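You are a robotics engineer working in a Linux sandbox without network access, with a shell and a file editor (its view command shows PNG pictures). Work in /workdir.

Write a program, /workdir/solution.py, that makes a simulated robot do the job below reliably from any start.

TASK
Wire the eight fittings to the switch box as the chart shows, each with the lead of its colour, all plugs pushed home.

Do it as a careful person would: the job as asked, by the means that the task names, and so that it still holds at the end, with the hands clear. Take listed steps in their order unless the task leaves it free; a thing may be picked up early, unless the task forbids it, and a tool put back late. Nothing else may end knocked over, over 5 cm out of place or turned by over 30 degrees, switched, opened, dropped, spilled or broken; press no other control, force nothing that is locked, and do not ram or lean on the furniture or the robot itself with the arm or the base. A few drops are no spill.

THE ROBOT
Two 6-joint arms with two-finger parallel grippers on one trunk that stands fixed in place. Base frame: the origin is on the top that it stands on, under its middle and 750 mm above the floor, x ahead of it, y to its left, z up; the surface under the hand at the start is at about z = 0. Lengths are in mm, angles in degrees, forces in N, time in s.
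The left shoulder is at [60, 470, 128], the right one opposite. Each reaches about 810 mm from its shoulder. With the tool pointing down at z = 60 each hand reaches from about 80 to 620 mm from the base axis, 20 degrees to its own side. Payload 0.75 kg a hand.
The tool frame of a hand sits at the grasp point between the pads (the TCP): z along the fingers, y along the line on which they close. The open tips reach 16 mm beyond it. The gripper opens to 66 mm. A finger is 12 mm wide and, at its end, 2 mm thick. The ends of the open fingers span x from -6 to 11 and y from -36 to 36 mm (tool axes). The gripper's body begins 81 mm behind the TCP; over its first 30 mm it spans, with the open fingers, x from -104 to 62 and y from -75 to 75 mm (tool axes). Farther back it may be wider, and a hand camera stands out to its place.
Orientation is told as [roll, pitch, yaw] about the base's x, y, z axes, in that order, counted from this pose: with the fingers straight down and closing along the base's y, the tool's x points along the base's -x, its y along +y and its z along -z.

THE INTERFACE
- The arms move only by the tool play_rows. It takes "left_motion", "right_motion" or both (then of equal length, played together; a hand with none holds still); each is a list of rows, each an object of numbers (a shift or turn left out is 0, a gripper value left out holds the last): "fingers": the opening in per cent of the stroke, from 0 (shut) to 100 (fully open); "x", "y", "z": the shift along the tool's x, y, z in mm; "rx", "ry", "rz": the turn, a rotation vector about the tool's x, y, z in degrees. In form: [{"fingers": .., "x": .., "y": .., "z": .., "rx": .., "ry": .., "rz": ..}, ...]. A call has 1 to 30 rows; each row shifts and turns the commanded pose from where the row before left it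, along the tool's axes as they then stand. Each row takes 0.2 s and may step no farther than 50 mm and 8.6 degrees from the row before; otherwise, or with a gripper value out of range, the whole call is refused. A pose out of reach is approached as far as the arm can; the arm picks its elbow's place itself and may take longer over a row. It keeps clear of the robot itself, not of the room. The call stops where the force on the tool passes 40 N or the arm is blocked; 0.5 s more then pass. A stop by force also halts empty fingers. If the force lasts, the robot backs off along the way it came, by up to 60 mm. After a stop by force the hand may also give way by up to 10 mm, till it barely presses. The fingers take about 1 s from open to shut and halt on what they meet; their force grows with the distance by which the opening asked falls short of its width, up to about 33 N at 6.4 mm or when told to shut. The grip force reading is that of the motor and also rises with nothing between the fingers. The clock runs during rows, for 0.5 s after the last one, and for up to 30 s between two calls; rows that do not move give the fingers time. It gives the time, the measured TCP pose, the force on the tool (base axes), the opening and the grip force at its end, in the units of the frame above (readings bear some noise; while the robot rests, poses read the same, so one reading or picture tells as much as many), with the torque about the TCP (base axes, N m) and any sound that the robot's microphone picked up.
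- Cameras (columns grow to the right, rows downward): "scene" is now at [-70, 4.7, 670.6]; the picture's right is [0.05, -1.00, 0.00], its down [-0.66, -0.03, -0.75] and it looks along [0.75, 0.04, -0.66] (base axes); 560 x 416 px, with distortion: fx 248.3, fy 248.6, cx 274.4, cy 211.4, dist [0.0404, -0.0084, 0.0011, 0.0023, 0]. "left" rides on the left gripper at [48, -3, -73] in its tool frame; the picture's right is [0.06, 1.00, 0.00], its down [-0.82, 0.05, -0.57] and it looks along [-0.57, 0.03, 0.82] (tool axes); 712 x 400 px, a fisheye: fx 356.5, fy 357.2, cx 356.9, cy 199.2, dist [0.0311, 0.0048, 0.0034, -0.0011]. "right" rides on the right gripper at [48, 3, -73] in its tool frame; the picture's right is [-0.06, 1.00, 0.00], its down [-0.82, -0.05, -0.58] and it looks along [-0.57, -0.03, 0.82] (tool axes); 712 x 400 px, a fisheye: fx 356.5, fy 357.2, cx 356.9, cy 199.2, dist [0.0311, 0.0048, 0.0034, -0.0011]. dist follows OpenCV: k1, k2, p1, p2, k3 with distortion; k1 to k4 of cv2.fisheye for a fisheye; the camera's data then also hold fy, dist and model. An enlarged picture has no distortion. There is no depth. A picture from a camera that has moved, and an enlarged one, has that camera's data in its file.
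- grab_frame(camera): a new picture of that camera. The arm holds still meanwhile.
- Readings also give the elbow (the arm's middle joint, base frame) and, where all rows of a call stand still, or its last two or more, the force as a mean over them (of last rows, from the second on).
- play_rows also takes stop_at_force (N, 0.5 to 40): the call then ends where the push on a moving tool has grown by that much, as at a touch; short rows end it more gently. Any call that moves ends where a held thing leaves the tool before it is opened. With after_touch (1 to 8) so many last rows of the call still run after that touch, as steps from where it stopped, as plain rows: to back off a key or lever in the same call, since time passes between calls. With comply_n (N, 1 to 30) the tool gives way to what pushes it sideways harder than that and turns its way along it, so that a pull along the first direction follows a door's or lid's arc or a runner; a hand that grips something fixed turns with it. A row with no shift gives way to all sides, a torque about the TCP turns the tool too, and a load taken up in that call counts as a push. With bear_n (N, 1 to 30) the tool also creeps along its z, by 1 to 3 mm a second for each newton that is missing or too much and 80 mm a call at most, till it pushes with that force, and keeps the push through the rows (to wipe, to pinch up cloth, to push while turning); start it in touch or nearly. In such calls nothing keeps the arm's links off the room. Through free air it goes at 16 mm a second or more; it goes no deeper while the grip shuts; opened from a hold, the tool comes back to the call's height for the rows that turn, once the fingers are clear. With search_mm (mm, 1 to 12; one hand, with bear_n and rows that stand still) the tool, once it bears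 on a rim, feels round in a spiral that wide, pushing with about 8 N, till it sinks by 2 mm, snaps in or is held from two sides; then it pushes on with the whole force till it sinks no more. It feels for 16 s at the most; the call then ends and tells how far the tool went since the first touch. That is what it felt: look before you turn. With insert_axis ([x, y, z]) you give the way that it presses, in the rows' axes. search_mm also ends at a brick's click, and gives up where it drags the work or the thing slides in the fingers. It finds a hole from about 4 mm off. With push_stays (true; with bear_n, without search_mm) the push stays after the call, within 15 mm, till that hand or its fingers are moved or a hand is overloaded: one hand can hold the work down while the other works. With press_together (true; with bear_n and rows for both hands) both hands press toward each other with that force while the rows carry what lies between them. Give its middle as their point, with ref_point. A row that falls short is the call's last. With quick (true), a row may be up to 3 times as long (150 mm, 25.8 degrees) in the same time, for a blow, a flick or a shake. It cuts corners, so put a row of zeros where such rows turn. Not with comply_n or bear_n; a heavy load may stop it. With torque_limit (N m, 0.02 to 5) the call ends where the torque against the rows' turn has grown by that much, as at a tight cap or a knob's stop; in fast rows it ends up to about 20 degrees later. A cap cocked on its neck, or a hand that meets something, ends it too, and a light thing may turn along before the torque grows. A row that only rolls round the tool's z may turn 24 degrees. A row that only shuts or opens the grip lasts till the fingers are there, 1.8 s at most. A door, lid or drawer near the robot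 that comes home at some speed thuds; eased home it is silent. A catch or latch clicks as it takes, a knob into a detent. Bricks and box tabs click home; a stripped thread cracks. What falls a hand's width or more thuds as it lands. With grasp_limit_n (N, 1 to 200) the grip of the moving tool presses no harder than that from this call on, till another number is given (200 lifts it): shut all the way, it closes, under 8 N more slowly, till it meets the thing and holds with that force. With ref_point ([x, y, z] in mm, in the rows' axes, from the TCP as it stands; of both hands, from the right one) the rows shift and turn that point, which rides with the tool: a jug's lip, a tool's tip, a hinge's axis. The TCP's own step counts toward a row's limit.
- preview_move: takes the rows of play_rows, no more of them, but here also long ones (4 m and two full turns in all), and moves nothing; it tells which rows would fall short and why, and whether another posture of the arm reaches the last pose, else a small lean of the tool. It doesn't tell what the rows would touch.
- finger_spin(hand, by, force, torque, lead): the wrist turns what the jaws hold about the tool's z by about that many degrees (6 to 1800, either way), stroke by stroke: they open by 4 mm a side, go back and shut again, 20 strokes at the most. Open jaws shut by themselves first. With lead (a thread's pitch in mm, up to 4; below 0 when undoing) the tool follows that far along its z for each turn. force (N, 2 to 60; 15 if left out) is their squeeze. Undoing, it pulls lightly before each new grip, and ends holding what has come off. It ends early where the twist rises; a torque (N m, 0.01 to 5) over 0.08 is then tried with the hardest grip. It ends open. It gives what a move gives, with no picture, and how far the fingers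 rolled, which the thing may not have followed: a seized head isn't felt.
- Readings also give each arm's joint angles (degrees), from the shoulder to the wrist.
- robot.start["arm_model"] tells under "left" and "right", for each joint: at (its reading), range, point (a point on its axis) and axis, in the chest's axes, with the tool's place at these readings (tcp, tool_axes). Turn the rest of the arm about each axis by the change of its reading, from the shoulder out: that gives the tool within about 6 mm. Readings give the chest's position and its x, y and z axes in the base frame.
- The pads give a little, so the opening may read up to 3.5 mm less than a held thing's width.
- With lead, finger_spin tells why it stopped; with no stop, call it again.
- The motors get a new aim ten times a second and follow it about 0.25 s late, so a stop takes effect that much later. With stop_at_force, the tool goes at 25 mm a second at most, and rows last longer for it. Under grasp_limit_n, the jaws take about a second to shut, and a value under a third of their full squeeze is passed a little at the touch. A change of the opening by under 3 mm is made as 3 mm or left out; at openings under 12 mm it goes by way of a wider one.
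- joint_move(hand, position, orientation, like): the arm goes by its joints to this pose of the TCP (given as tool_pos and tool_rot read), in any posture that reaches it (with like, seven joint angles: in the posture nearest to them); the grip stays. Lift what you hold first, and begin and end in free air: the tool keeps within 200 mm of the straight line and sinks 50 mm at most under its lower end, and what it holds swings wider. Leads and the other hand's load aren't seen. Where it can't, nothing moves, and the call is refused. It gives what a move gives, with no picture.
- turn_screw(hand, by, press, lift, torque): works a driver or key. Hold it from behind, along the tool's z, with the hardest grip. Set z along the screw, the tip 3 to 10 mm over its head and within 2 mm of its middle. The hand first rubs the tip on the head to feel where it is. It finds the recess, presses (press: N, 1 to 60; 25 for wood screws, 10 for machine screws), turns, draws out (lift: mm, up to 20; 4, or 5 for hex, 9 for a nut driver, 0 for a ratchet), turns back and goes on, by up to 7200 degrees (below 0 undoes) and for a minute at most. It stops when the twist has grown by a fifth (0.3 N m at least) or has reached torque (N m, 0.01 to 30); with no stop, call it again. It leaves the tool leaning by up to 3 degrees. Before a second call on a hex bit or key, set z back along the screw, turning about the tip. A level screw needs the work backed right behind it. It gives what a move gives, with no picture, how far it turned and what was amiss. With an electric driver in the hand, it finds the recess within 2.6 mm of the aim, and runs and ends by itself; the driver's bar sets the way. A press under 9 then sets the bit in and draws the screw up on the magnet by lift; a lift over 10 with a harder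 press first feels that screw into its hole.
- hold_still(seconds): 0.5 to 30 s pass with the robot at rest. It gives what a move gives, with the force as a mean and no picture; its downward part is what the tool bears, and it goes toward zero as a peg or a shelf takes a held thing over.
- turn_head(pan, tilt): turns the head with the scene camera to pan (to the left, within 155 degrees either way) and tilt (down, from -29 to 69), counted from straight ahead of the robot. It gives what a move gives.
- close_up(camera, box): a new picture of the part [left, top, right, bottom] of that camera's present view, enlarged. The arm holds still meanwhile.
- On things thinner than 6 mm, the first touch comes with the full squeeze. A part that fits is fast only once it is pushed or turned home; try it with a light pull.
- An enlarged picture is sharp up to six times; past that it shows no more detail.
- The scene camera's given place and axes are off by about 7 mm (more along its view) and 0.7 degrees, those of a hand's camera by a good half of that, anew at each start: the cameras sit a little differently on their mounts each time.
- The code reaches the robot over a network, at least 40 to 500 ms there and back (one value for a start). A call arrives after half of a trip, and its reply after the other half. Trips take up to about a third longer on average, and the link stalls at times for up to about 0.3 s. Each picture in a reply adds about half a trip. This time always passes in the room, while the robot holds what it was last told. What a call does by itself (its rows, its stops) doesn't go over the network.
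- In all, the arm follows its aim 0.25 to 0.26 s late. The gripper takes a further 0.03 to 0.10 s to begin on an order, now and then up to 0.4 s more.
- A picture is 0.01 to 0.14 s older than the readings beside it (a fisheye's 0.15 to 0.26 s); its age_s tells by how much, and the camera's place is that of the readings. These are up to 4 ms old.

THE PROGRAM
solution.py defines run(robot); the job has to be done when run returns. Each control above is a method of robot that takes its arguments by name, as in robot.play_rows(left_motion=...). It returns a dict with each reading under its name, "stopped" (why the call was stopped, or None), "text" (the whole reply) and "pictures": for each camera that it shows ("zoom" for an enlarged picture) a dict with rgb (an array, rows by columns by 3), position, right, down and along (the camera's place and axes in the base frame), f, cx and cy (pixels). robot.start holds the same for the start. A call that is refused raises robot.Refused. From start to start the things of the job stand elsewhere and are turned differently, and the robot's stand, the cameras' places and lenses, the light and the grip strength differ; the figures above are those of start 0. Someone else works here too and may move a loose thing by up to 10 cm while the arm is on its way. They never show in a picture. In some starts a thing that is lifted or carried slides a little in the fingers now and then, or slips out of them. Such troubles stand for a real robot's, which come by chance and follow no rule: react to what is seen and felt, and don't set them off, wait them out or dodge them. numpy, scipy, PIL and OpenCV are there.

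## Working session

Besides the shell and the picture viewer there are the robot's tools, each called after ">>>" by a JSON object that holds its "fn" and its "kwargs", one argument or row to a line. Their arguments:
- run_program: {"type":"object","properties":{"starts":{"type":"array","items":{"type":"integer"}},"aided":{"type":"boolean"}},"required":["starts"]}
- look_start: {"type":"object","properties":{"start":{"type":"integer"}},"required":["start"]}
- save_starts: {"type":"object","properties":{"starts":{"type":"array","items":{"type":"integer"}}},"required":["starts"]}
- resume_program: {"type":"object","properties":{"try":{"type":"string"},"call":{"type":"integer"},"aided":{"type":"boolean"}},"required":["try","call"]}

Start 0 reads:
time: 0.0
left_tool_pos: [354.9, 220.1, 216.1]
left_tool_rot: [0.8, 0.9, -0.3]
left_wrist_force: [-0.1, 0.1, 0.0]
left_ft_torque: [0.0, -0.02, -0.01]
left_gripper_width: 66.0
left_finger_force: 0.1
left_joint angles: [40.3, 6.0, 0.0, 84.8, 0.0, 90.4, 39.9]
left_elbow: [128.9, 411.1, 420.0]
right_tool_pos: [337.9, -95.0, 214.5]
right_tool_rot: [-0.9, 0.7, 0.6]
right_wrist_force: [-0.2, 0.4, 0.3]
right_ft_torque: [-0.01, -0.01, 0.02]
right_gripper_width: 66.0
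right_finger_force: 0.2
right_joint angles: [53.5, 23.1, 0.0, 60.4, 0.0, 97.6, 52.9]
right_elbow: [163.0, -331.1, 380.0]
chest position: [0.1, -0.1, 128.0]
chest axes: [[1.0, 0.0, 0.0], [0.0, 1.0, 0.0], [0.0, 0.0, 1.0]]
head pan, tilt: [3.0, 41.5]
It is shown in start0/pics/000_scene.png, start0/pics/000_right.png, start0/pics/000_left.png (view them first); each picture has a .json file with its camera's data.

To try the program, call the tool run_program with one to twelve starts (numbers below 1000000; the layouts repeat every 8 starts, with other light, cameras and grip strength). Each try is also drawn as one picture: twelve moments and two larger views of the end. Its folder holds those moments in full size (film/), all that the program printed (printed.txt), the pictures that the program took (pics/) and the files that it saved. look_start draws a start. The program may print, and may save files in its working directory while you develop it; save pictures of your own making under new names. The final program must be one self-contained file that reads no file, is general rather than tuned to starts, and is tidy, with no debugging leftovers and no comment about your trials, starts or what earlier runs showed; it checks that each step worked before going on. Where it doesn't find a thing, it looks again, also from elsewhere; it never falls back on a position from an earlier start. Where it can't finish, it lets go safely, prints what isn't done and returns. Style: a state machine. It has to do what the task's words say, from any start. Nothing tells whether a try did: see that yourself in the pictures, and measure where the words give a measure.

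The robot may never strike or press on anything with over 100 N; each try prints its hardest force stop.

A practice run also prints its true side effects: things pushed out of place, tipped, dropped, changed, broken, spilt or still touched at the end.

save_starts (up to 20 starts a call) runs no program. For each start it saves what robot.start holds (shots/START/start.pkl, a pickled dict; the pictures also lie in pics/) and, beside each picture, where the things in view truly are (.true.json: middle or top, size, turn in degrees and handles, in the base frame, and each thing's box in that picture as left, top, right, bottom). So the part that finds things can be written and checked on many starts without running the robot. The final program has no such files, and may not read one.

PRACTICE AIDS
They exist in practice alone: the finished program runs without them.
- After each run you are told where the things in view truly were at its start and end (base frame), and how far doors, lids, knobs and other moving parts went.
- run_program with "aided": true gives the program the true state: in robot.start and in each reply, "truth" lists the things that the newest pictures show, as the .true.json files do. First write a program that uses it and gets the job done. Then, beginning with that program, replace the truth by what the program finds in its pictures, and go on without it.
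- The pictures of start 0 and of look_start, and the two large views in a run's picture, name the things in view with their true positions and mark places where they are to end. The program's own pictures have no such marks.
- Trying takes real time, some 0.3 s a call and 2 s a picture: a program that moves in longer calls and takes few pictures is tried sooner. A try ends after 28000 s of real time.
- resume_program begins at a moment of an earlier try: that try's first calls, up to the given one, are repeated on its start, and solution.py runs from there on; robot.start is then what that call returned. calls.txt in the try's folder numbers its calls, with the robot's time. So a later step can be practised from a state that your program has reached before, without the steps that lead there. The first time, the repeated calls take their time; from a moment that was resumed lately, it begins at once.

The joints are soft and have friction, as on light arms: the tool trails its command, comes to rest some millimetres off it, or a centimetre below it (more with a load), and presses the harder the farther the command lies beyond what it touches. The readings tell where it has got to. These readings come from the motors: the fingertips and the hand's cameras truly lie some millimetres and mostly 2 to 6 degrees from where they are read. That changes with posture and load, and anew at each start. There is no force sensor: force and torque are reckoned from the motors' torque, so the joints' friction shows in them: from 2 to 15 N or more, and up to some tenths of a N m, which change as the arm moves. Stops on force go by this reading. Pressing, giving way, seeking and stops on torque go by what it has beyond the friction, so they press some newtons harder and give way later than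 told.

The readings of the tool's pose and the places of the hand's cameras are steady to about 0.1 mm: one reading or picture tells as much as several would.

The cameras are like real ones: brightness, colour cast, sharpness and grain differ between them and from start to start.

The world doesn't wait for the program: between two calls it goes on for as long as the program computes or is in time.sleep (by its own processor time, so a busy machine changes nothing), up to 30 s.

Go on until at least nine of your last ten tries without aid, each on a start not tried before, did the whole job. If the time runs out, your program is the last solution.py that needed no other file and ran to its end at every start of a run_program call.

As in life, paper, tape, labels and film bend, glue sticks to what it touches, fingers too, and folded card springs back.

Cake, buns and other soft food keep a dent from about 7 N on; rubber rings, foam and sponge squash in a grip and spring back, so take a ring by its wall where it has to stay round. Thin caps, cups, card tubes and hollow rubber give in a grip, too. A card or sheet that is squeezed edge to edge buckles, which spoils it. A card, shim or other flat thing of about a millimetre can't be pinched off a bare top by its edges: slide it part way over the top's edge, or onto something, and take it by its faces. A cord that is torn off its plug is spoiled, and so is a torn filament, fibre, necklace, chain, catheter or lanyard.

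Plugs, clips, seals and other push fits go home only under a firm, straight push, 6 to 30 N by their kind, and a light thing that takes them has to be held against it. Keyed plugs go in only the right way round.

```bash
cd /workdir; ls -laR . | head -50; cat start0/pics/*.json; nproc; free -g; python3 -c "import cv2, scipy, numpy; print(cv2.__version__, scipy.__version__, numpy.__version__)"; pip list 2>/dev/null
```

```text
.:
total 16
drwxr-xr-x  4 agent agent 4096 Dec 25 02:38 .
drwxr-xr-x 22 root  root  4096 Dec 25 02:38 ..
drwxr-xr-x  2 agent agent 4096 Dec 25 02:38 pics
drwxr-xr-x  3 agent agent 4096 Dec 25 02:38 start0

./pics:
total 8
drwxr-xr-x 2 agent agent 4096 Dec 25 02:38 .
drwxr-xr-x 4 agent agent 4096 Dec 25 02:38 ..

./start0:
total 12
drwxr-xr-x 3 agent agent 4096 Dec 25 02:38 .
drwxr-xr-x 4 agent agent 4096 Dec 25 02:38 ..
drwxr-xr-x 2 agent agent 4096 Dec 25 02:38 pics

./start0/pics:
total 1168
drwxr-xr-x 2 agent agent   4096 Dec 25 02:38 .
drwxr-xr-x 3 agent agent   4096 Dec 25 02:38 ..
-rw-r--r-- 1 agent agent    271 Jan  1  1970 000_left.json
-rw-r--r-- 1 agent agent 402514 Jan  1  1970 000_left.png
-rw-r--r-- 1 agent agent    272 Jan  1  1970 000_right.json
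-rw-r--r-- 1 agent agent 402280 Jan  1  1970 000_right.png
-rw-r--r-- 1 agent agent    271 Jan  1  1970 000_scene.json
-rw-r--r-- 1 agent agent 360887 Jan  1  1970 000_scene.png
{"position": [307.9, 216.8, 289.2], "right": [-0.0544, 0.9984, 0.0152], "down": [0.8252, 0.0365, 0.5636], "along": [0.5621, 0.0432, -0.8259], "f": 356.5, "cx": 356.9, "cy": 199.2, "fy": 357.2, "dist": [0.0311, 0.0048, 0.0034, -0.0011], "model": "fisheye", "age_s": 0.218}{"position": [290.6, -91.5, 288.8], "right": [0.0498, 0.9986, -0.0148], "down": [0.823, -0.0326, 0.5671], "along": [0.5659, -0.0404, -0.8235], "f": 356.5, "cx": 356.9, "cy": 199.2, "fy": 357.2, "dist": [0.0311, 0.0048, 0.0034, -0.0011], "model": "fisheye", "age_s": 0.187}{"position": [-70.0, 4.7, 670.6], "right": [0.0523, -0.9986, 0.0], "down": [-0.6622, -0.0347, -0.7486], "along": [0.7475, 0.0391, -0.6631], "f": 248.3, "cx": 274.4, "cy": 211.4, "fy": 248.6, "dist": [0.0404, -0.0084, 0.0011, 0.0023, 0], "model": "radial", "age_s": 0.088}2
               total        used        free      shared  buff/cache   available
Mem:               3           0           3           0           0           3
Swap:              0           0           0
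4.12.0 1.16.1 2.3.5
```

View /workdir/start0/pics/000_scene.png

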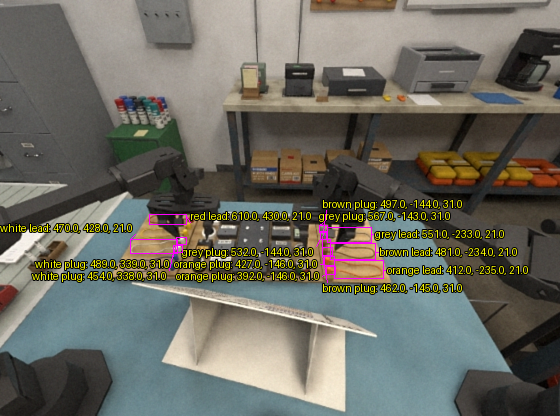

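View /workdir/start0/pics/000_right.png

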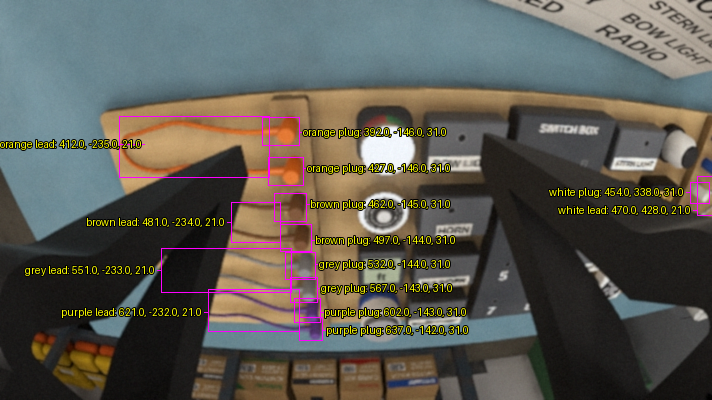

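View /workdir/start0/pics/000_left.png

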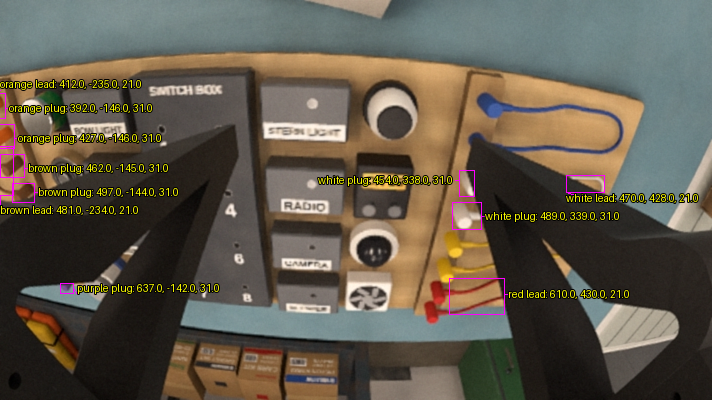

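>>> {"fn": "save_starts", "kwargs": {
  "starts": [0,1,2,3,4,5,6,7,8,9,10,11,12,13,14,15]
}}

```text
shots/0: start.pkl, pics/000_scene.true.json, pics/000_right.true.json, pics/000_left.true.json
shots/1: start.pkl, pics/000_scene.true.json, pics/000_right.true.json, pics/000_left.true.json
shots/2: start.pkl, pics/000_scene.true.json, pics/000_right.true.json, pics/000_left.true.json
shots/3: start.pkl, pics/000_scene.true.json, pics/000_right.true.json, pics/000_left.true.json
shots/4: start.pkl, pics/000_scene.true.json, pics/000_right.true.json, pics/000_left.true.json
shots/5: start.pkl, pics/000_scene.true.json, pics/000_right.true.json, pics/000_left.true.json
shots/6: start.pkl, pics/000_scene.true.json, pics/000_right.true.json, pics/000_left.true.json
shots/7: start.pkl, pics/000_scene.true.json, pics/000_right.true.json, pics/000_left.true.json
shots/8: start.pkl, pics/000_scene.true.json, pics/000_right.true.json, pics/000_left.true.json
shots/9: start.pkl, pics/000_scene.true.json, pics/000_right.true.json, pics/000_left.true.json
shots/10: start.pkl, pics/000_scene.true.json, pics/000_right.true.json, pics/000_left.true.json
shots/11: start.pkl, pics/000_scene.true.json, pics/000_right.true.json, pics/000_left.true.json
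shots/12: start.pkl, pics/000_scene.true.json, pics/000_right.true.json, pics/000_left.true.json
shots/13: start.pkl, pics/000_scene.true.json, pics/000_right.true.json, pics/000_left.true.json
shots/14: start.pkl, pics/000_scene.true.json, pics/000_right.true.json, pics/000_left.true.json
shots/15: start.pkl, pics/000_scene.true.json, pics/000_right.true.json, pics/000_left.true.json
```

>>> {"fn": "look_start", "kwargs": {
  "start": 1
}}

```text
time: 0.0
left_tool_pos: [333.8, 116.3, 214.9]
left_tool_rot: [1.0, 0.7, -0.3]
left_wrist_force: [-0.7, -0.2, 0.2]
left_ft_torque: [0.05, 0.0, 0.02]
left_gripper_width: 66.0
left_finger_force: 0.1
left_joint angles: [52.3, 18.7, 0.0, 67.3, 0.0, 95.3, 52.0]
left_elbow: [153.2, 348.9, 392.9]
right_tool_pos: [249.1, -656.8, 266.5]
right_tool_rot: [0.1, 0.2, -0.1]
right_wrist_force: [-0.6, -0.3, 0.2]
right_ft_torque: [-0.03, -0.01, -0.01]
right_gripper_width: 66.0
right_finger_force: 0.0
right_joint angles: [-44.6, -17.2, 0.0, 100.7, -0.1, 96.8, -44.6]
right_elbow: [37.0, -448.1, 432.0]
chest position: [-0.1, 0.0, 128.1]
chest axes: [[1.0, 0.0, 0.0], [0.0, 1.0, 0.0], [0.0, 0.0, 1.0]]
head pan, tilt: [11.5, 42.0]
pictures: runs/002_start1/pics/000_scene.png, runs/002_start1/pics/000_right.png, runs/002_start1/pics/000_left.png
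```

```bash
cd /workdir; ls shots/0 shots/0/pics; python3 -c "
import pickle,pprint,json
d=pickle.load(open('shots/0/start.pkl','rb'))
for k,v in d.items():
    if k=='pictures':
        for c,p in v.items(): print(c,{a:(b if a!='rgb' else b.shape) for a,b in p.items()})
    else: print(k,repr(v))
for c in ['scene','left','right']:
    print(c)
    j=json.load(open('shots/0/pics/000_%s.true.json'%c))
    for t in (j if isinstance(j,list) else [j]): print(t)
"
```

```text
shots/0:
pics
start.pkl

shots/0/pics:
000_left.json
000_left.png
000_left.true.json
000_right.json
000_right.png
000_right.true.json
000_scene.json
000_scene.png
000_scene.true.json
stopped None
text 'time: 0.0\nleft_tool_pos: [354.9, 220.1, 216.1]\nleft_tool_rot: [0.8, 0.9, -0.3]\nleft_wrist_force: [-0.1, 0.1, 0.0]\nleft_ft_torque: [0.0, -0.02, -0.01]\nleft_gripper_width: 66.0\nleft_finger_force: 0.1\nleft_joint angles: [40.3, 6.0, 0.0, 84.8, 0.0, 90.4, 39.9]\nleft_elbow: [128.9, 411.1, 420.0]\nright_tool_pos: [337.9, -95.0, 214.5]\nright_tool_rot: [-0.9, 0.7, 0.6]\nright_wrist_force: [-0.2, 0.4, 0.3]\nright_ft_torque: [-0.01, -0.01, 0.02]\nright_gripper_width: 66.0\nright_finger_force: 0.2\nright_joint angles: [53.5, 23.1, 0.0, 60.4, 0.0, 97.6, 52.9]\nright_elbow: [163.0, -331.1, 380.0]\nchest position: [0.1, -0.1, 128.0]\nchest axes: [[1.0, 0.0, 0.0], [0.0, 1.0, 0.0], [0.0, 0.0, 1.0]]\nhead pan, tilt: [3.0, 41.5]'
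time 0.0
left_tool_pos [354.9, 220.1, 216.1]
left_tool_rot [0.8, 0.9, -0.3]
left_wrist_force [-0.1, 0.1, 0.0]
left_ft_torque [0.0, -0.02, -0.01]
left_gripper_width 66.0
left_finger_force 0.1
left_joint angles [40.3, 6.0, 0.0, 84.8, 0.0, 90.4, 39.9]
left_elbow [128.9, 411.1, 420.0]
right_tool_pos [337.9, -95.0, 214.5]
right_tool_rot [-0.9, 0.7, 0.6]
right_wrist_force [-0.2, 0.4, 0.3]
right_ft_torque [-0.01, -0.01, 0.02]
right_gripper_width 66.0
right_finger_force 0.2
right_joint angles [53.5, 23.1, 0.0, 60.4, 0.0, 97.6, 52.9]
right_elbow [163.0, -331.1, 380.0]
chest position [0.1, -0.1, 128.0]
chest axes [[1.0, 0.0, 0.0], [0.0, 1.0, 0.0], [0.0, 0.0, 1.0]]
head pan, tilt [3.0, 41.5]
scene {'position': array([-70. ,   4.7, 670.6]), 'right': array([ 0.0523, -0.9986,  0.    ]), 'down': array([-0.6622, -0.0347, -0.7486]), 'along': array([ 0.7475,  0.0391, -0.6631]), 'f': 248.3, 'cx': 274.4, 'cy': 211.4, 'fy': 248.6, 'dist': array([ 0.0404, -0.0084,  0.0011,  0.0023,  0.    ]), 'model': 'radial', 'age_s': 0.088, 'rgb': (416, 560, 3)}
right {'position': array([290.6, -91.5, 288.8]), 'right': array([ 0.0498,  0.9986, -0.0148]), 'down': array([ 0.823 , -0.0326,  0.5671]), 'along': array([ 0.5659, -0.0404, -0.8235]), 'f': 356.5, 'cx': 356.9, 'cy': 199.2, 'fy': 357.2, 'dist': array([ 0.0311,  0.0048,  0.0034, -0.0011]), 'model': 'fisheye', 'age_s': 0.187, 'rgb': (400, 712, 3)}
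left {'position': array([307.9, 216.8, 289.2]), 'right': array([-0.0544,  0.9984,  0.0152]), 'down': array([0.8252, 0.0365, 0.5636]), 'along': array([ 0.5621,  0.0432, -0.8259]), 'f': 356.5, 'cx': 356.9, 'cy': 199.2, 'fy': 357.2, 'dist': array([ 0.0311,  0.0048,  0.0034, -0.0011]), 'model': 'fisheye', 'age_s': 0.218, 'rgb': (400, 712, 3)}
arm_model {'left': {'at': [40.26, 6.03, 0.0, 84.83, 0.02, 90.35, 39.92], 'range': [[-175.0, 175.0], [-104.0, 70.0], [0.0, 0.0], [2.0, 178.0], [-175.0, 175.0], [-105.0, 126.0], [-175.0, 175.0]], 'point': [[60.0, 470.0, -48.0], [60.0, 470.0, 0.0], [60.0, 470.0, 0.0], [129.2, 411.4, 292.1], [281.8, 282.1, 289.1], [358.1, 217.5, 287.6], [356.4, 218.9, 182.9]], 'axis': [[0.0, 0.0, -1.0], [0.6463, 0.7631, 0.0], [0.0, 0.0, 0.0], [0.6463, 0.7631, 0.0], [-0.763, 0.6462, 0.015], [0.6463, 0.7631, -0.0003], [0.0164, -0.0134, 0.9998]], 'slides': [False, False, False, False, False, False, False], 'tcp': [354.9, 220.2, 87.9], 'tool_axes': [[-0.9999, 0.0051, 0.0157], [0.0053, 0.9999, 0.0134], [-0.0156, 0.0134, -0.9998]]}, 'right': {'at': [53.46, 23.15, 0.0, 60.39, 0.03, 97.59, 52.86], 'range': [[-175.0, 175.0], [-104.0, 70.0], [0.0, 0.0], [2.0, 178.0], [-175.0, 175.0], [-105.0, 126.0], [-175.0, 175.0]], 'point': [[60.0, -470.0, -48.0], [60.0, -470.0, 0.0], [60.0, -470.0, 0.0], [162.8, -331.3, 252.5], [281.2, -171.6, 275.0], [340.3, -91.8, 286.2], [339.1, -93.4, 181.5]], 'axis': [[0.0, 0.0, 1.0], [-0.8034, 0.5954, 0.0], [0.0, 0.0, 0.0], [-0.8034, 0.5954, 0.0], [0.5916, 0.7983, 0.1126], [-0.8034, 0.5954, 0.0004], [-0.012, -0.0154, -0.9998]], 'slides': [False, False, False, False, False, False, False], 'tcp': [338.0, -94.9, 86.5], 'tool_axes': [[-0.9999, -0.0097, 0.0114], [-0.0098, 0.9998, -0.0153], [-0.0112, -0.0154, -0.9998]]}}
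scene
{'time_s': 0.0, 'things': [{'name': 'grey lead', 'centre': [551.0, -233.0, 21.0], 'corners': [[567.0, -156.0, 36.0], [532.0, -156.0, 36.0], [537.0, -302.0, 14.0], [566.0, -299.0, 14.0]], 'top_z': 36.0, 'box': [327, 227, 371, 242]}, {'name': 'grey plug', 'centre': [567.0, -143.0, 31.0], 'size': [27.0, 14.0, 34.0], 'yaw': -89.0, 'tilt': 0, 'foot_top_z': [15.0, 48.0], 'box': [319, 225, 327, 232]}, {'name': 'grey plug', 'centre': [532.0, -144.0, 31.0], 'size': [27.0, 14.0, 34.0], 'yaw': -89.0, 'tilt': 0, 'foot_top_z': [15.0, 48.0], 'box': [320, 231, 326, 239]}, {'name': 'orange lead', 'centre': [412.0, -235.0, 21.0], 'corners': [[427.0, -158.0, 36.0], [392.0, -159.0, 36.0], [400.0, -301.0, 14.0], [425.0, -300.0, 14.0]], 'top_z': 36.0, 'box': [334, 260, 383, 278]}, {'name': 'orange plug', 'centre': [427.0, -146.0, 31.0], 'size': [27.0, 14.0, 34.0], 'yaw': -89.0, 'tilt': 0, 'foot_top_z': [15.0, 48.0], 'box': [324, 256, 334, 265]}, {'name': 'orange plug', 'centre': [392.0, -146.0, 31.0], 'size': [27.0, 14.0, 34.0], 'yaw': -89.0, 'tilt': 0, 'foot_top_z': [15.0, 48.0], 'box': [326, 266, 335, 274]}, {'name': 'purple lead', 'centre': [621.0, -232.0, 21.0], 'corners': [[637.0, -155.0, 36.0], [602.0, -155.0, 36.0], [610.0, -297.0, 14.0], [635.0, -297.0, 14.0]], 'top_z': 36.0}, {'name': 'purple plug', 'centre': [637.0, -142.0, 31.0], 'size': [27.0, 14.0, 34.0], 'yaw': -89.0, 'tilt': 0, 'foot_top_z': [15.0, 48.0]}, {'name': 'purple plug', 'centre': [602.0, -143.0, 31.0], 'size': [27.0, 14.0, 34.0], 'yaw': -89.0, 'tilt': 0, 'foot_top_z': [15.0, 48.0]}, {'name': 'brown lead', 'centre': [481.0, -234.0, 21.0], 'corners': [[497.0, -157.0, 36.0], [462.0, -158.0, 36.0], [472.0, -297.0, 14.0], [499.0, -296.0, 14.0]], 'top_z': 36.0, 'box': [330, 243, 375, 259]}, {'name': 'brown plug', 'centre':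 [497.0, -144.0, 31.0], 'size': [27.0, 14.0, 34.0], 'yaw': -89.0, 'tilt': 0, 'foot_top_z': [15.0, 48.0], 'box': [322, 239, 330, 247]}, {'name': 'brown plug', 'centre': [462.0, -145.0, 31.0], 'size': [27.0, 14.0, 34.0], 'yaw': -89.0, 'tilt': 0, 'foot_top_z': [15.0, 48.0], 'box': [322, 247, 332, 255]}, {'name': 'white lead', 'centre': [470.0, 428.0, 21.0], 'corners': [[478.0, 497.0, 14.0], [453.0, 496.0, 14.0], [454.0, 350.0, 36.0], [489.0, 351.0, 36.0]], 'top_z': 36.0, 'box': [130, 239, 177, 253]}, {'name': 'white plug', 'centre': [489.0, 339.0, 31.0], 'size': [27.0, 14.0, 34.0], 'yaw': 91.0, 'tilt': 0, 'foot_top_z': [15.0, 48.0], 'box': [176, 237, 186, 244]}, {'name': 'white plug', 'centre': [454.0, 338.0, 31.0], 'size': [27.0, 14.0, 34.0], 'yaw': 91.0, 'tilt': 0, 'foot_top_z': [15.0, 48.0], 'box': [173, 245, 182, 252]}, {'name': 'red lead', 'centre': [610.0, 430.0, 21.0], 'corners': [[624.0, 498.0, 14.0], [599.0, 499.0, 14.0], [594.0, 353.0, 36.0], [629.0, 353.0, 36.0]], 'top_z': 36.0, 'box': [149, 214, 186, 224]}]}
left
{'time_s': 0.0, 'things': [{'name': 'grey lead', 'centre': [551.0, -233.0, 21.0], 'corners': [[567.0, -156.0, 36.0], [532.0, -156.0, 36.0], [537.0, -302.0, 14.0], [566.0, -299.0, 14.0]], 'top_z': 36.0}, {'name': 'grey plug', 'centre': [567.0, -143.0, 31.0], 'size': [27.0, 14.0, 34.0], 'yaw': -89.0, 'tilt': 0, 'foot_top_z': [15.0, 48.0]}, {'name': 'grey plug', 'centre': [532.0, -144.0, 31.0], 'size': [27.0, 14.0, 34.0], 'yaw': -89.0, 'tilt': 0, 'foot_top_z': [15.0, 48.0]}, {'name': 'orange lead', 'centre': [412.0, -235.0, 21.0], 'corners': [[427.0, -158.0, 36.0], [392.0, -159.0, 36.0], [400.0, -301.0, 14.0], [425.0, -300.0, 14.0]], 'top_z': 36.0, 'box': [-67, 87, -4, 150]}, {'name': 'orange plug', 'centre': [427.0, -146.0, 31.0], 'size': [27.0, 14.0, 34.0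], 'yaw': -89.0, 'tilt': 0, 'foot_top_z': [15.0, 48.0], 'box': [-12, 124, 14, 148]}, {'name': 'orange plug', 'centre': [392.0, -146.0, 31.0], 'size': [27.0, 14.0, 34.0], 'yaw': -89.0, 'tilt': 0, 'foot_top_z': [15.0, 48.0], 'box': [-22, 93, 5, 118]}, {'name': 'purple lead', 'centre': [621.0, -232.0, 21.0], 'corners': [[637.0, -155.0, 36.0], [602.0, -155.0, 36.0], [610.0, -297.0, 14.0], [635.0, -297.0, 14.0]], 'top_z': 36.0}, {'name': 'purple plug', 'centre': [637.0, -142.0, 31.0], 'size': [27.0, 14.0, 34.0], 'yaw': -89.0, 'tilt': 0, 'foot_top_z': [15.0, 48.0], 'box': [60, 283, 73, 293]}, {'name': 'purple plug', 'centre': [602.0, -143.0, 31.0], 'size': [27.0, 14.0, 34.0], 'yaw': -89.0, 'tilt': 0, 'foot_top_z': [15.0, 48.0]}, {'name': 'brown lead', 'centre': [481.0, -234.0, 21.0], 'corners': [[497.0, -157.0, 36.0], [462.0, -158.0, 36.0], [472.0, -297.0, 14.0], [499.0, -296.0, 14.0]], 'top_z': 36.0, 'box': [-46, 146, 13, 195]}, {'name': 'brown plug', 'centre': [497.0, -144.0, 31.0], 'size': [27.0, 14.0, 34.0], 'yaw': -89.0, 'tilt': 0, 'foot_top_z': [15.0, 48.0], 'box': [12, 183, 34, 202]}, {'name': 'brown plug', 'centre': [462.0, -145.0, 31.0], 'size': [27.0, 14.0, 34.0], 'yaw': -89.0, 'tilt': 0, 'foot_top_z': [15.0, 48.0], 'box': [0, 154, 24, 177]}, {'name': 'white lead', 'centre': [470.0, 428.0, 21.0], 'corners': [[478.0, 497.0, 14.0], [453.0, 496.0, 14.0], [454.0, 350.0, 36.0], [489.0, 351.0, 36.0]], 'top_z': 36.0, 'box': [566, 175, 604, 192]}, {'name': 'white plug', 'centre': [489.0, 339.0, 31.0], 'size': [27.0, 14.0, 34.0], 'yaw': 91.0, 'tilt': 0, 'foot_top_z': [15.0, 48.0], 'box': [452, 202, 481, 229]}, {'name': 'white plug', 'centre': [454.0, 338.0, 31.0], 'size': [27.0, 14.0, 34.0], 'yaw': 91.0, 'tilt': 0, 'foot_top_z': [15.0, 48.0], 'box': [459, 170, 474, 196]}, {'name':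 'red lead', 'centre': [610.0, 430.0, 21.0], 'corners': [[624.0, 498.0, 14.0], [599.0, 499.0, 14.0], [594.0, 353.0, 36.0], [629.0, 353.0, 36.0]], 'top_z': 36.0, 'box': [449, 278, 504, 314]}]}
right
{'time_s': 0.0, 'things': [{'name': 'grey lead', 'centre': [551.0, -233.0, 21.0], 'corners': [[567.0, -156.0, 36.0], [532.0, -156.0, 36.0], [537.0, -302.0, 14.0], [566.0, -299.0, 14.0]], 'top_z': 36.0, 'box': [161, 248, 291, 292]}, {'name': 'grey plug', 'centre': [567.0, -143.0, 31.0], 'size': [27.0, 14.0, 34.0], 'yaw': -89.0, 'tilt': 0, 'foot_top_z': [15.0, 48.0], 'box': [290, 277, 317, 302]}, {'name': 'grey plug', 'centre': [532.0, -144.0, 31.0], 'size': [27.0, 14.0, 34.0], 'yaw': -89.0, 'tilt': 0, 'foot_top_z': [15.0, 48.0], 'box': [285, 252, 315, 279]}, {'name': 'orange lead', 'centre': [412.0, -235.0, 21.0], 'corners': [[427.0, -158.0, 36.0], [392.0, -159.0, 36.0], [400.0, -301.0, 14.0], [425.0, -300.0, 14.0]], 'top_z': 36.0, 'box': [119, 116, 269, 177]}, {'name': 'orange plug', 'centre': [427.0, -146.0, 31.0], 'size': [27.0, 14.0, 34.0], 'yaw': -89.0, 'tilt': 0, 'foot_top_z': [15.0, 48.0], 'box': [268, 157, 303, 185]}, {'name': 'orange plug', 'centre': [392.0, -146.0, 31.0], 'size': [27.0, 14.0, 34.0], 'yaw': -89.0, 'tilt': 0, 'foot_top_z': [15.0, 48.0], 'box': [262, 117, 299, 145]}, {'name': 'purple lead', 'centre': [621.0, -232.0, 21.0], 'corners': [[637.0, -155.0, 36.0], [602.0, -155.0, 36.0], [610.0, -297.0, 14.0], [635.0, -297.0, 14.0]], 'top_z': 36.0, 'box': [208, 289, 299, 331]}, {'name': 'purple plug', 'centre': [637.0, -142.0, 31.0], 'size': [27.0, 14.0, 34.0], 'yaw': -89.0, 'tilt': 0, 'foot_top_z': [15.0, 48.0], 'box': [299, 317, 322, 340]}, {'name': 'purple plug', 'centre': [602.0, -143.0, 31.0], 'size': [27.0, 14.0, 34.0], 'yaw': -89.0, 'tilt': 0, 'foot_top_z':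 [15.0, 48.0], 'box': [294, 298, 320, 322]}, {'name': 'brown lead', 'centre': [481.0, -234.0, 21.0], 'corners': [[497.0, -157.0, 36.0], [462.0, -158.0, 36.0], [472.0, -297.0, 14.0], [499.0, -296.0, 14.0]], 'top_z': 36.0, 'box': [231, 202, 280, 242]}, {'name': 'brown plug', 'centre': [497.0, -144.0, 31.0], 'size': [27.0, 14.0, 34.0], 'yaw': -89.0, 'tilt': 0, 'foot_top_z': [15.0, 48.0], 'box': [280, 224, 311, 251]}, {'name': 'brown plug', 'centre': [462.0, -145.0, 31.0], 'size': [27.0, 14.0, 34.0], 'yaw': -89.0, 'tilt': 0, 'foot_top_z': [15.0, 48.0], 'box': [274, 193, 306, 221]}, {'name': 'white lead', 'centre': [470.0, 428.0, 21.0], 'corners': [[478.0, 497.0, 14.0], [453.0, 496.0, 14.0], [454.0, 350.0, 36.0], [489.0, 351.0, 36.0]], 'top_z': 36.0, 'box': [697, 176, 748, 215]}, {'name': 'white plug', 'centre': [489.0, 339.0, 31.0], 'size': [27.0, 14.0, 34.0], 'yaw': 91.0, 'tilt': 0, 'foot_top_z': [15.0, 48.0]}, {'name': 'white plug', 'centre': [454.0, 338.0, 31.0], 'size': [27.0, 14.0, 34.0], 'yaw': 91.0, 'tilt': 0, 'foot_top_z': [15.0, 48.0], 'box': [690, 182, 709, 203]}, {'name': 'red lead', 'centre': [610.0, 430.0, 21.0], 'corners': [[624.0, 498.0, 14.0], [599.0, 499.0, 14.0], [594.0, 353.0, 36.0], [629.0, 353.0, 36.0]], 'top_z': 36.0}]}
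```

```bash
cd /workdir; mkdir -p tmp; python3 -c "
import cv2,numpy as np
ims=[cv2.imread('shots/%d/pics/000_scene.png'%i) for i in range(8)]
m=np.vstack([np.hstack(ims[0:3]),np.hstack(ims[3:6]),np.hstack(ims[6:8]+[ims[0]*0])])
cv2.imwrite('tmp/m.png',m)
"
```

```text
(no output)
```

View /workdir/tmp/m.png

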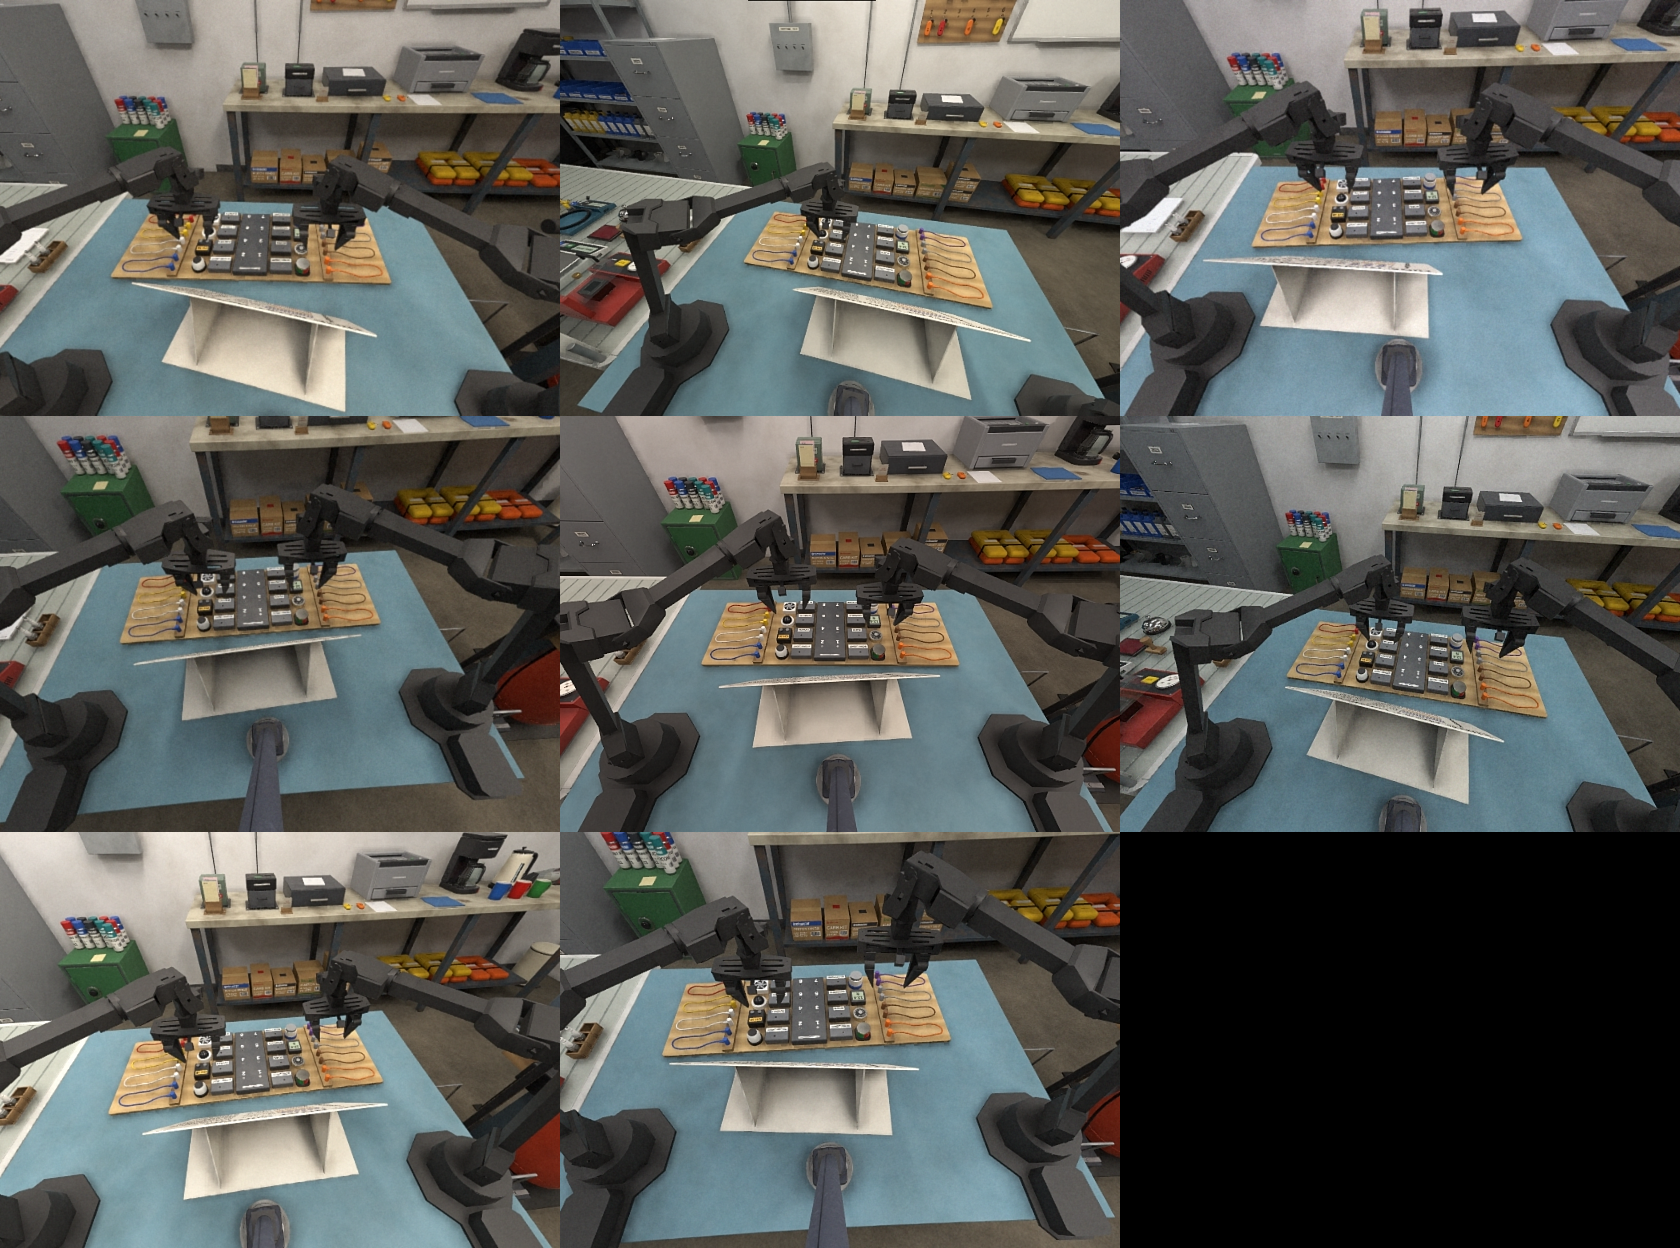

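```bash
cd /workdir; python3 -c "
import cv2,numpy as np
for k in range(2):
  rows=[np.hstack([cv2.imread('shots/%d/pics/000_%s.png'%(i,c)) for c in ['right','left']]) for i in range(4*k,4*k+4)]
  cv2.imwrite('tmp/m%d.png'%k,np.vstack(rows))
import json
names={}
for i in range(16):
  th={}
  for c in ['scene','left','right']:
    for t in json.load(open('shots/%d/pics/000_%s.true.json'%(i,c)))['things']:
      th[(t['name'],tuple(t['centre']))]=t
  print(i)
  if i<3 or i==8:
    for k,t in sorted(th.items()): print('  ',{a:b for a,b in t.items() if a!='box'})
  else: print(sorted(set(k[0] for k in th)))
"
```

```text
0
   {'name': 'brown lead', 'centre': [481.0, -234.0, 21.0], 'corners': [[497.0, -157.0, 36.0], [462.0, -158.0, 36.0], [472.0, -297.0, 14.0], [499.0, -296.0, 14.0]], 'top_z': 36.0}
   {'name': 'brown plug', 'centre': [462.0, -145.0, 31.0], 'size': [27.0, 14.0, 34.0], 'yaw': -89.0, 'tilt': 0, 'foot_top_z': [15.0, 48.0]}
   {'name': 'brown plug', 'centre': [497.0, -144.0, 31.0], 'size': [27.0, 14.0, 34.0], 'yaw': -89.0, 'tilt': 0, 'foot_top_z': [15.0, 48.0]}
   {'name': 'grey lead', 'centre': [551.0, -233.0, 21.0], 'corners': [[567.0, -156.0, 36.0], [532.0, -156.0, 36.0], [537.0, -302.0, 14.0], [566.0, -299.0, 14.0]], 'top_z': 36.0}
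   {'name': 'grey plug', 'centre': [532.0, -144.0, 31.0], 'size': [27.0, 14.0, 34.0], 'yaw': -89.0, 'tilt': 0, 'foot_top_z': [15.0, 48.0]}
   {'name': 'grey plug', 'centre': [567.0, -143.0, 31.0], 'size': [27.0, 14.0, 34.0], 'yaw': -89.0, 'tilt': 0, 'foot_top_z': [15.0, 48.0]}
   {'name': 'orange lead', 'centre': [412.0, -235.0, 21.0], 'corners': [[427.0, -158.0, 36.0], [392.0, -159.0, 36.0], [400.0, -301.0, 14.0], [425.0, -300.0, 14.0]], 'top_z': 36.0}
   {'name': 'orange plug', 'centre': [392.0, -146.0, 31.0], 'size': [27.0, 14.0, 34.0], 'yaw': -89.0, 'tilt': 0, 'foot_top_z': [15.0, 48.0]}
   {'name': 'orange plug', 'centre': [427.0, -146.0, 31.0], 'size': [27.0, 14.0, 34.0], 'yaw': -89.0, 'tilt': 0, 'foot_top_z': [15.0, 48.0]}
   {'name': 'purple lead', 'centre': [621.0, -232.0, 21.0], 'corners': [[637.0, -155.0, 36.0], [602.0, -155.0, 36.0], [610.0, -297.0, 14.0], [635.0, -297.0, 14.0]], 'top_z': 36.0}
   {'name': 'purple plug', 'centre': [602.0, -143.0, 31.0], 'size': [27.0, 14.0, 34.0], 'yaw': -89.0, 'tilt': 0, 'foot_top_z': [15.0, 48.0]}
   {'name': 'purple plug', 'centre': [637.0, -142.0, 31.0], 'size': [27.0, 14.0, 34.0], 'yaw': -89.0, 'tilt': 0, 'foot_top_z': [15.0, 48.0]}
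   {'name': 'red lead', 'centre': [610.0, 430.0, 21.0], 'corners': [[624.0, 498.0, 14.0], [599.0, 499.0, 14.0], [594.0, 353.0, 36.0], [629.0, 353.0, 36.0]], 'top_z': 36.0}
   {'name': 'white lead', 'centre': [470.0, 428.0, 21.0], 'corners': [[478.0, 497.0, 14.0], [453.0, 496.0, 14.0], [454.0, 350.0, 36.0], [489.0, 351.0, 36.0]], 'top_z': 36.0}
   {'name': 'white plug', 'centre': [454.0, 338.0, 31.0], 'size': [27.0, 14.0, 34.0], 'yaw': 91.0, 'tilt': 0, 'foot_top_z': [15.0, 48.0]}
   {'name': 'white plug', 'centre': [489.0, 339.0, 31.0], 'size': [27.0, 14.0, 34.0], 'yaw': 91.0, 'tilt': 0, 'foot_top_z': [15.0, 48.0]}
1
   {'name': 'brown lead', 'centre': [425.0, -306.0, 21.0], 'corners': [[442.0, -229.0, 36.0], [408.0, -229.0, 36.0], [415.0, -369.0, 14.0], [442.0, -368.0, 14.0]], 'top_z': 36.0}
   {'name': 'brown plug', 'centre': [408.0, -217.0, 31.0], 'size': [27.0, 14.0, 34.0], 'yaw': -90.0, 'tilt': 0, 'foot_top_z': [15.0, 48.0]}
   {'name': 'brown plug', 'centre': [442.0, -217.0, 31.0], 'size': [27.0, 14.0, 34.0], 'yaw': -90.0, 'tilt': 0, 'foot_top_z': [15.0, 48.0]}
   {'name': 'grey lead', 'centre': [495.0, -306.0, 21.0], 'corners': [[512.0, -229.0, 36.0], [478.0, -229.0, 36.0], [480.0, -374.0, 14.0], [509.0, -373.0, 14.0]], 'top_z': 36.0}
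   {'name': 'grey plug', 'centre': [478.0, -217.0, 31.0], 'size': [27.0, 14.0, 34.0], 'yaw': -90.0, 'tilt': 0, 'foot_top_z': [15.0, 48.0]}
   {'name': 'grey plug', 'centre': [512.0, -217.0, 31.0], 'size': [27.0, 14.0, 34.0], 'yaw': -90.0, 'tilt': 0, 'foot_top_z': [15.0, 48.0]}
   {'name': 'orange lead', 'centre': [355.0, -306.0, 21.0], 'corners': [[372.0, -229.0, 36.0], [338.0, -229.0, 36.0], [346.0, -375.0, 14.0], [371.0, -368.0, 14.0]], 'top_z': 36.0}
   {'name': 'orange plug', 'centre': [338.0, -217.0, 31.0], 'size': [27.0, 14.0, 34.0], 'yaw': -90.0, 'tilt': 0, 'foot_top_z': [15.0, 48.0]}
   {'name': 'orange plug', 'centre': [372.0, -217.0, 31.0], 'size': [27.0, 14.0, 34.0], 'yaw': -90.0, 'tilt': 0, 'foot_top_z': [15.0, 48.0]}
   {'name': 'purple lead', 'centre': [565.0, -306.0, 21.0], 'corners': [[582.0, -229.0, 36.0], [548.0, -229.0, 36.0], [556.0, -375.0, 14.0], [581.0, -368.0, 14.0]], 'top_z': 36.0}
   {'name': 'purple plug', 'centre': [548.0, -217.0, 31.0], 'size': [27.0, 14.0, 34.0], 'yaw': -90.0, 'tilt': 0, 'foot_top_z': [15.0, 48.0]}
   {'name': 'purple plug', 'centre': [582.0, -217.0, 31.0], 'size': [27.0, 14.0, 34.0], 'yaw': -90.0, 'tilt': 0, 'foot_top_z': [15.0, 48.0]}
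   {'name': 'red lead', 'centre': [565.0, 356.0, 21.0], 'corners': [[580.0, 424.0, 14.0], [555.0, 425.0, 14.0], [547.0, 279.0, 36.0], [583.0, 279.0, 36.0]], 'top_z': 36.0}
   {'name': 'white lead', 'centre': [425.0, 356.0, 21.0], 'corners': [[435.0, 425.0, 14.0], [410.0, 425.0, 14.0], [407.0, 279.0, 36.0], [443.0, 279.0, 36.0]], 'top_z': 36.0}
   {'name': 'white plug', 'centre': [407.0, 267.0, 31.0], 'size': [27.0, 14.0, 34.0], 'yaw': 90.0, 'tilt': 0, 'foot_top_z': [15.0, 48.0]}
   {'name': 'white plug', 'centre': [443.0, 267.0, 31.0], 'size': [27.0, 14.0, 34.0], 'yaw': 90.0, 'tilt': 0, 'foot_top_z': [15.0, 48.0]}
2
   {'name': 'brown lead', 'centre': [446.0, -283.0, 21.0], 'corners': [[460.0, -206.0, 36.0], [425.0, -207.0, 36.0], [438.0, -347.0, 14.0], [465.0, -345.0, 14.0]], 'top_z': 36.0}
   {'name': 'brown plug', 'centre': [424.0, -195.0, 31.0], 'size': [27.0, 14.0, 34.0], 'yaw': -87.0, 'tilt': 0, 'foot_top_z': [15.0, 48.0]}
   {'name': 'brown plug', 'centre': [459.0, -193.0, 31.0], 'size': [27.0, 14.0, 34.0], 'yaw': -87.0, 'tilt': 0, 'foot_top_z': [15.0, 48.0]}
   {'name': 'grey lead', 'centre': [516.0, -280.0, 21.0], 'corners': [[530.0, -202.0, 36.0], [495.0, -204.0, 36.0], [504.0, -349.0, 14.0], [533.0, -346.0, 14.0]], 'top_z': 36.0}
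   {'name': 'grey plug', 'centre': [494.0, -192.0, 31.0], 'size': [27.0, 14.0, 34.0], 'yaw': -87.0, 'tilt': 0, 'foot_top_z': [15.0, 48.0]}
   {'name': 'grey plug', 'centre': [529.0, -190.0, 31.0], 'size': [27.0, 14.0, 34.0], 'yaw': -87.0, 'tilt': 0, 'foot_top_z': [15.0, 48.0]}
   {'name': 'orange lead', 'centre': [376.0, -286.0, 21.0], 'corners': [[390.0, -209.0, 36.0], [355.0, -211.0, 36.0], [370.0, -356.0, 14.0], [395.0, -348.0, 14.0]], 'top_z': 36.0}
   {'name': 'orange plug', 'centre': [354.0, -198.0, 31.0], 'size': [27.0, 14.0, 34.0], 'yaw': -87.0, 'tilt': 0, 'foot_top_z': [15.0, 48.0]}
   {'name': 'orange plug', 'centre': [389.0, -196.0, 31.0], 'size': [27.0, 14.0, 34.0], 'yaw': -87.0, 'tilt': 0, 'foot_top_z': [15.0, 48.0]}
   {'name': 'purple lead', 'centre': [586.0, -277.0, 21.0], 'corners': [[600.0, -199.0, 36.0], [565.0, -201.0, 36.0], [580.0, -346.0, 14.0], [604.0, -338.0, 14.0]], 'top_z': 36.0}
   {'name': 'purple plug', 'centre': [564.0, -188.0, 31.0], 'size': [27.0, 14.0, 34.0], 'yaw': -87.0, 'tilt': 0, 'foot_top_z': [15.0, 48.0]}
   {'name': 'purple plug', 'centre': [599.0, -187.0, 31.0], 'size': [27.0, 14.0, 34.0], 'yaw': -87.0, 'tilt': 0, 'foot_top_z': [15.0, 48.0]}
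   {'name': 'red lead', 'centre': [555.0, 385.0, 21.0], 'corners': [[566.0, 453.0, 14.0], [542.0, 453.0, 14.0], [541.0, 307.0, 36.0], [576.0, 308.0, 36.0]], 'top_z': 36.0}
   {'name': 'white lead', 'centre': [415.0, 378.0, 21.0], 'corners': [[421.0, 448.0, 14.0], [396.0, 446.0, 14.0], [401.0, 300.0, 36.0], [436.0, 302.0, 36.0]], 'top_z': 36.0}
   {'name': 'white plug', 'centre': [402.0, 288.0, 31.0], 'size': [27.0, 14.0, 34.0], 'yaw': 93.0, 'tilt': 0, 'foot_top_z': [15.0, 48.0]}
   {'name': 'white plug', 'centre': [437.0, 289.0, 31.0], 'size': [27.0, 14.0, 34.0], 'yaw': 93.0, 'tilt': 0, 'foot_top_z': [15.0, 48.0]}
3
['brown lead', 'brown plug', 'grey lead', 'grey plug', 'orange lead', 'orange plug', 'purple lead', 'purple plug', 'red lead', 'white lead', 'white plug']
4
['brown lead', 'brown plug', 'grey lead', 'grey plug', 'orange lead', 'orange plug', 'purple lead', 'purple plug', 'red lead', 'white lead', 'white plug']
5
['brown lead', 'brown plug', 'grey lead', 'grey plug', 'orange lead', 'orange plug', 'purple lead', 'purple plug', 'red lead', 'white lead', 'white plug']
6
['brown lead', 'brown plug', 'grey lead', 'grey plug', 'orange lead', 'orange plug', 'purple lead', 'purple plug', 'red lead', 'white lead', 'white plug']
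7
['brown lead', 'brown plug', 'grey lead', 'grey plug', 'orange lead', 'orange plug', 'purple lead', 'purple plug', 'red lead', 'white lead', 'white plug']
8
   {'name': 'brown lead', 'centre': [481.0, -234.0, 21.0], 'corners': [[497.0, -157.0, 36.0], [462.0, -158.0, 36.0], [472.0, -297.0, 14.0], [499.0, -296.0, 14.0]], 'top_z': 36.0}
   {'name': 'brown plug', 'centre': [462.0, -145.0, 31.0], 'size': [27.0, 14.0, 34.0], 'yaw': -89.0, 'tilt': 0, 'foot_top_z': [15.0, 48.0]}
   {'name': 'brown plug', 'centre': [497.0, -144.0, 31.0], 'size': [27.0, 14.0, 34.0], 'yaw': -89.0, 'tilt': 0, 'foot_top_z': [15.0, 48.0]}
   {'name': 'grey lead', 'centre': [551.0, -233.0, 21.0], 'corners': [[567.0, -156.0, 36.0], [532.0, -156.0, 36.0], [537.0, -302.0, 14.0], [566.0, -299.0, 14.0]], 'top_z': 36.0}
   {'name': 'grey plug', 'centre': [532.0, -144.0, 31.0], 'size': [27.0, 14.0, 34.0], 'yaw': -89.0, 'tilt': 0, 'foot_top_z': [15.0, 48.0]}
   {'name': 'grey plug', 'centre': [567.0, -143.0, 31.0], 'size': [27.0, 14.0, 34.0], 'yaw': -89.0, 'tilt': 0, 'foot_top_z': [15.0, 48.0]}
   {'name': 'orange lead', 'centre': [412.0, -235.0, 21.0], 'corners': [[427.0, -158.0, 36.0], [392.0, -159.0, 36.0], [400.0, -301.0, 14.0], [425.0, -300.0, 14.0]], 'top_z': 36.0}
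   {'name': 'orange plug', 'centre': [392.0, -146.0, 31.0], 'size': [27.0, 14.0, 34.0], 'yaw': -89.0, 'tilt': 0, 'foot_top_z': [15.0, 48.0]}
   {'name': 'orange plug', 'centre': [427.0, -146.0, 31.0], 'size': [27.0, 14.0, 34.0], 'yaw': -89.0, 'tilt': 0, 'foot_top_z': [15.0, 48.0]}
   {'name': 'purple lead', 'centre': [621.0, -232.0, 21.0], 'corners': [[637.0, -155.0, 36.0], [602.0, -155.0, 36.0], [610.0, -297.0, 14.0], [635.0, -297.0, 14.0]], 'top_z': 36.0}
   {'name': 'purple plug', 'centre': [602.0, -143.0, 31.0], 'size': [27.0, 14.0, 34.0], 'yaw': -89.0, 'tilt': 0, 'foot_top_z': [15.0, 48.0]}
   {'name': 'purple plug', 'centre': [637.0, -142.0, 31.0], 'size': [27.0, 14.0, 34.0], 'yaw': -89.0, 'tilt': 0, 'foot_top_z': [15.0, 48.0]}
   {'name': 'red lead', 'centre': [610.0, 430.0, 21.0], 'corners': [[624.0, 498.0, 14.0], [599.0, 499.0, 14.0], [594.0, 353.0, 36.0], [629.0, 353.0, 36.0]], 'top_z': 36.0}
   {'name': 'white lead', 'centre': [470.0, 428.0, 21.0], 'corners': [[478.0, 497.0, 14.0], [453.0, 496.0, 14.0], [454.0, 350.0, 36.0], [489.0, 351.0, 36.0]], 'top_z': 36.0}
   {'name': 'white plug', 'centre': [454.0, 338.0, 31.0], 'size': [27.0, 14.0, 34.0], 'yaw': 91.0, 'tilt': 0, 'foot_top_z': [15.0, 48.0]}
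   {'name': 'white plug', 'centre': [489.0, 339.0, 31.0], 'size': [27.0, 14.0, 34.0], 'yaw': 91.0, 'tilt': 0, 'foot_top_z': [15.0, 48.0]}
9
['brown lead', 'brown plug', 'grey lead', 'grey plug', 'orange lead', 'orange plug', 'purple lead', 'purple plug', 'red lead', 'white lead', 'white plug']
10
['brown lead', 'brown plug', 'grey lead', 'grey plug', 'orange lead', 'orange plug', 'purple lead', 'purple plug', 'red lead', 'white lead', 'white plug']
11
['brown lead', 'brown plug', 'grey lead', 'grey plug', 'orange lead', 'orange plug', 'purple lead', 'purple plug', 'red lead', 'white lead', 'white plug']
12
['brown lead', 'brown plug', 'grey lead', 'grey plug', 'orange lead', 'orange plug', 'purple lead', 'purple plug', 'red lead', 'white lead', 'white plug']
13
['brown lead', 'brown plug', 'grey lead', 'grey plug', 'orange lead', 'orange plug', 'purple lead', 'purple plug', 'red lead', 'white lead', 'white plug']
14
['brown lead', 'brown plug', 'grey lead', 'grey plug', 'orange lead', 'orange plug', 'purple lead', 'purple plug', 'red lead', 'white lead', 'white plug']
15
['brown lead', 'brown plug', 'grey lead', 'grey plug', 'orange lead', 'orange plug', 'purple lead', 'purple plug', 'red lead', 'white lead', 'white plug']
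```

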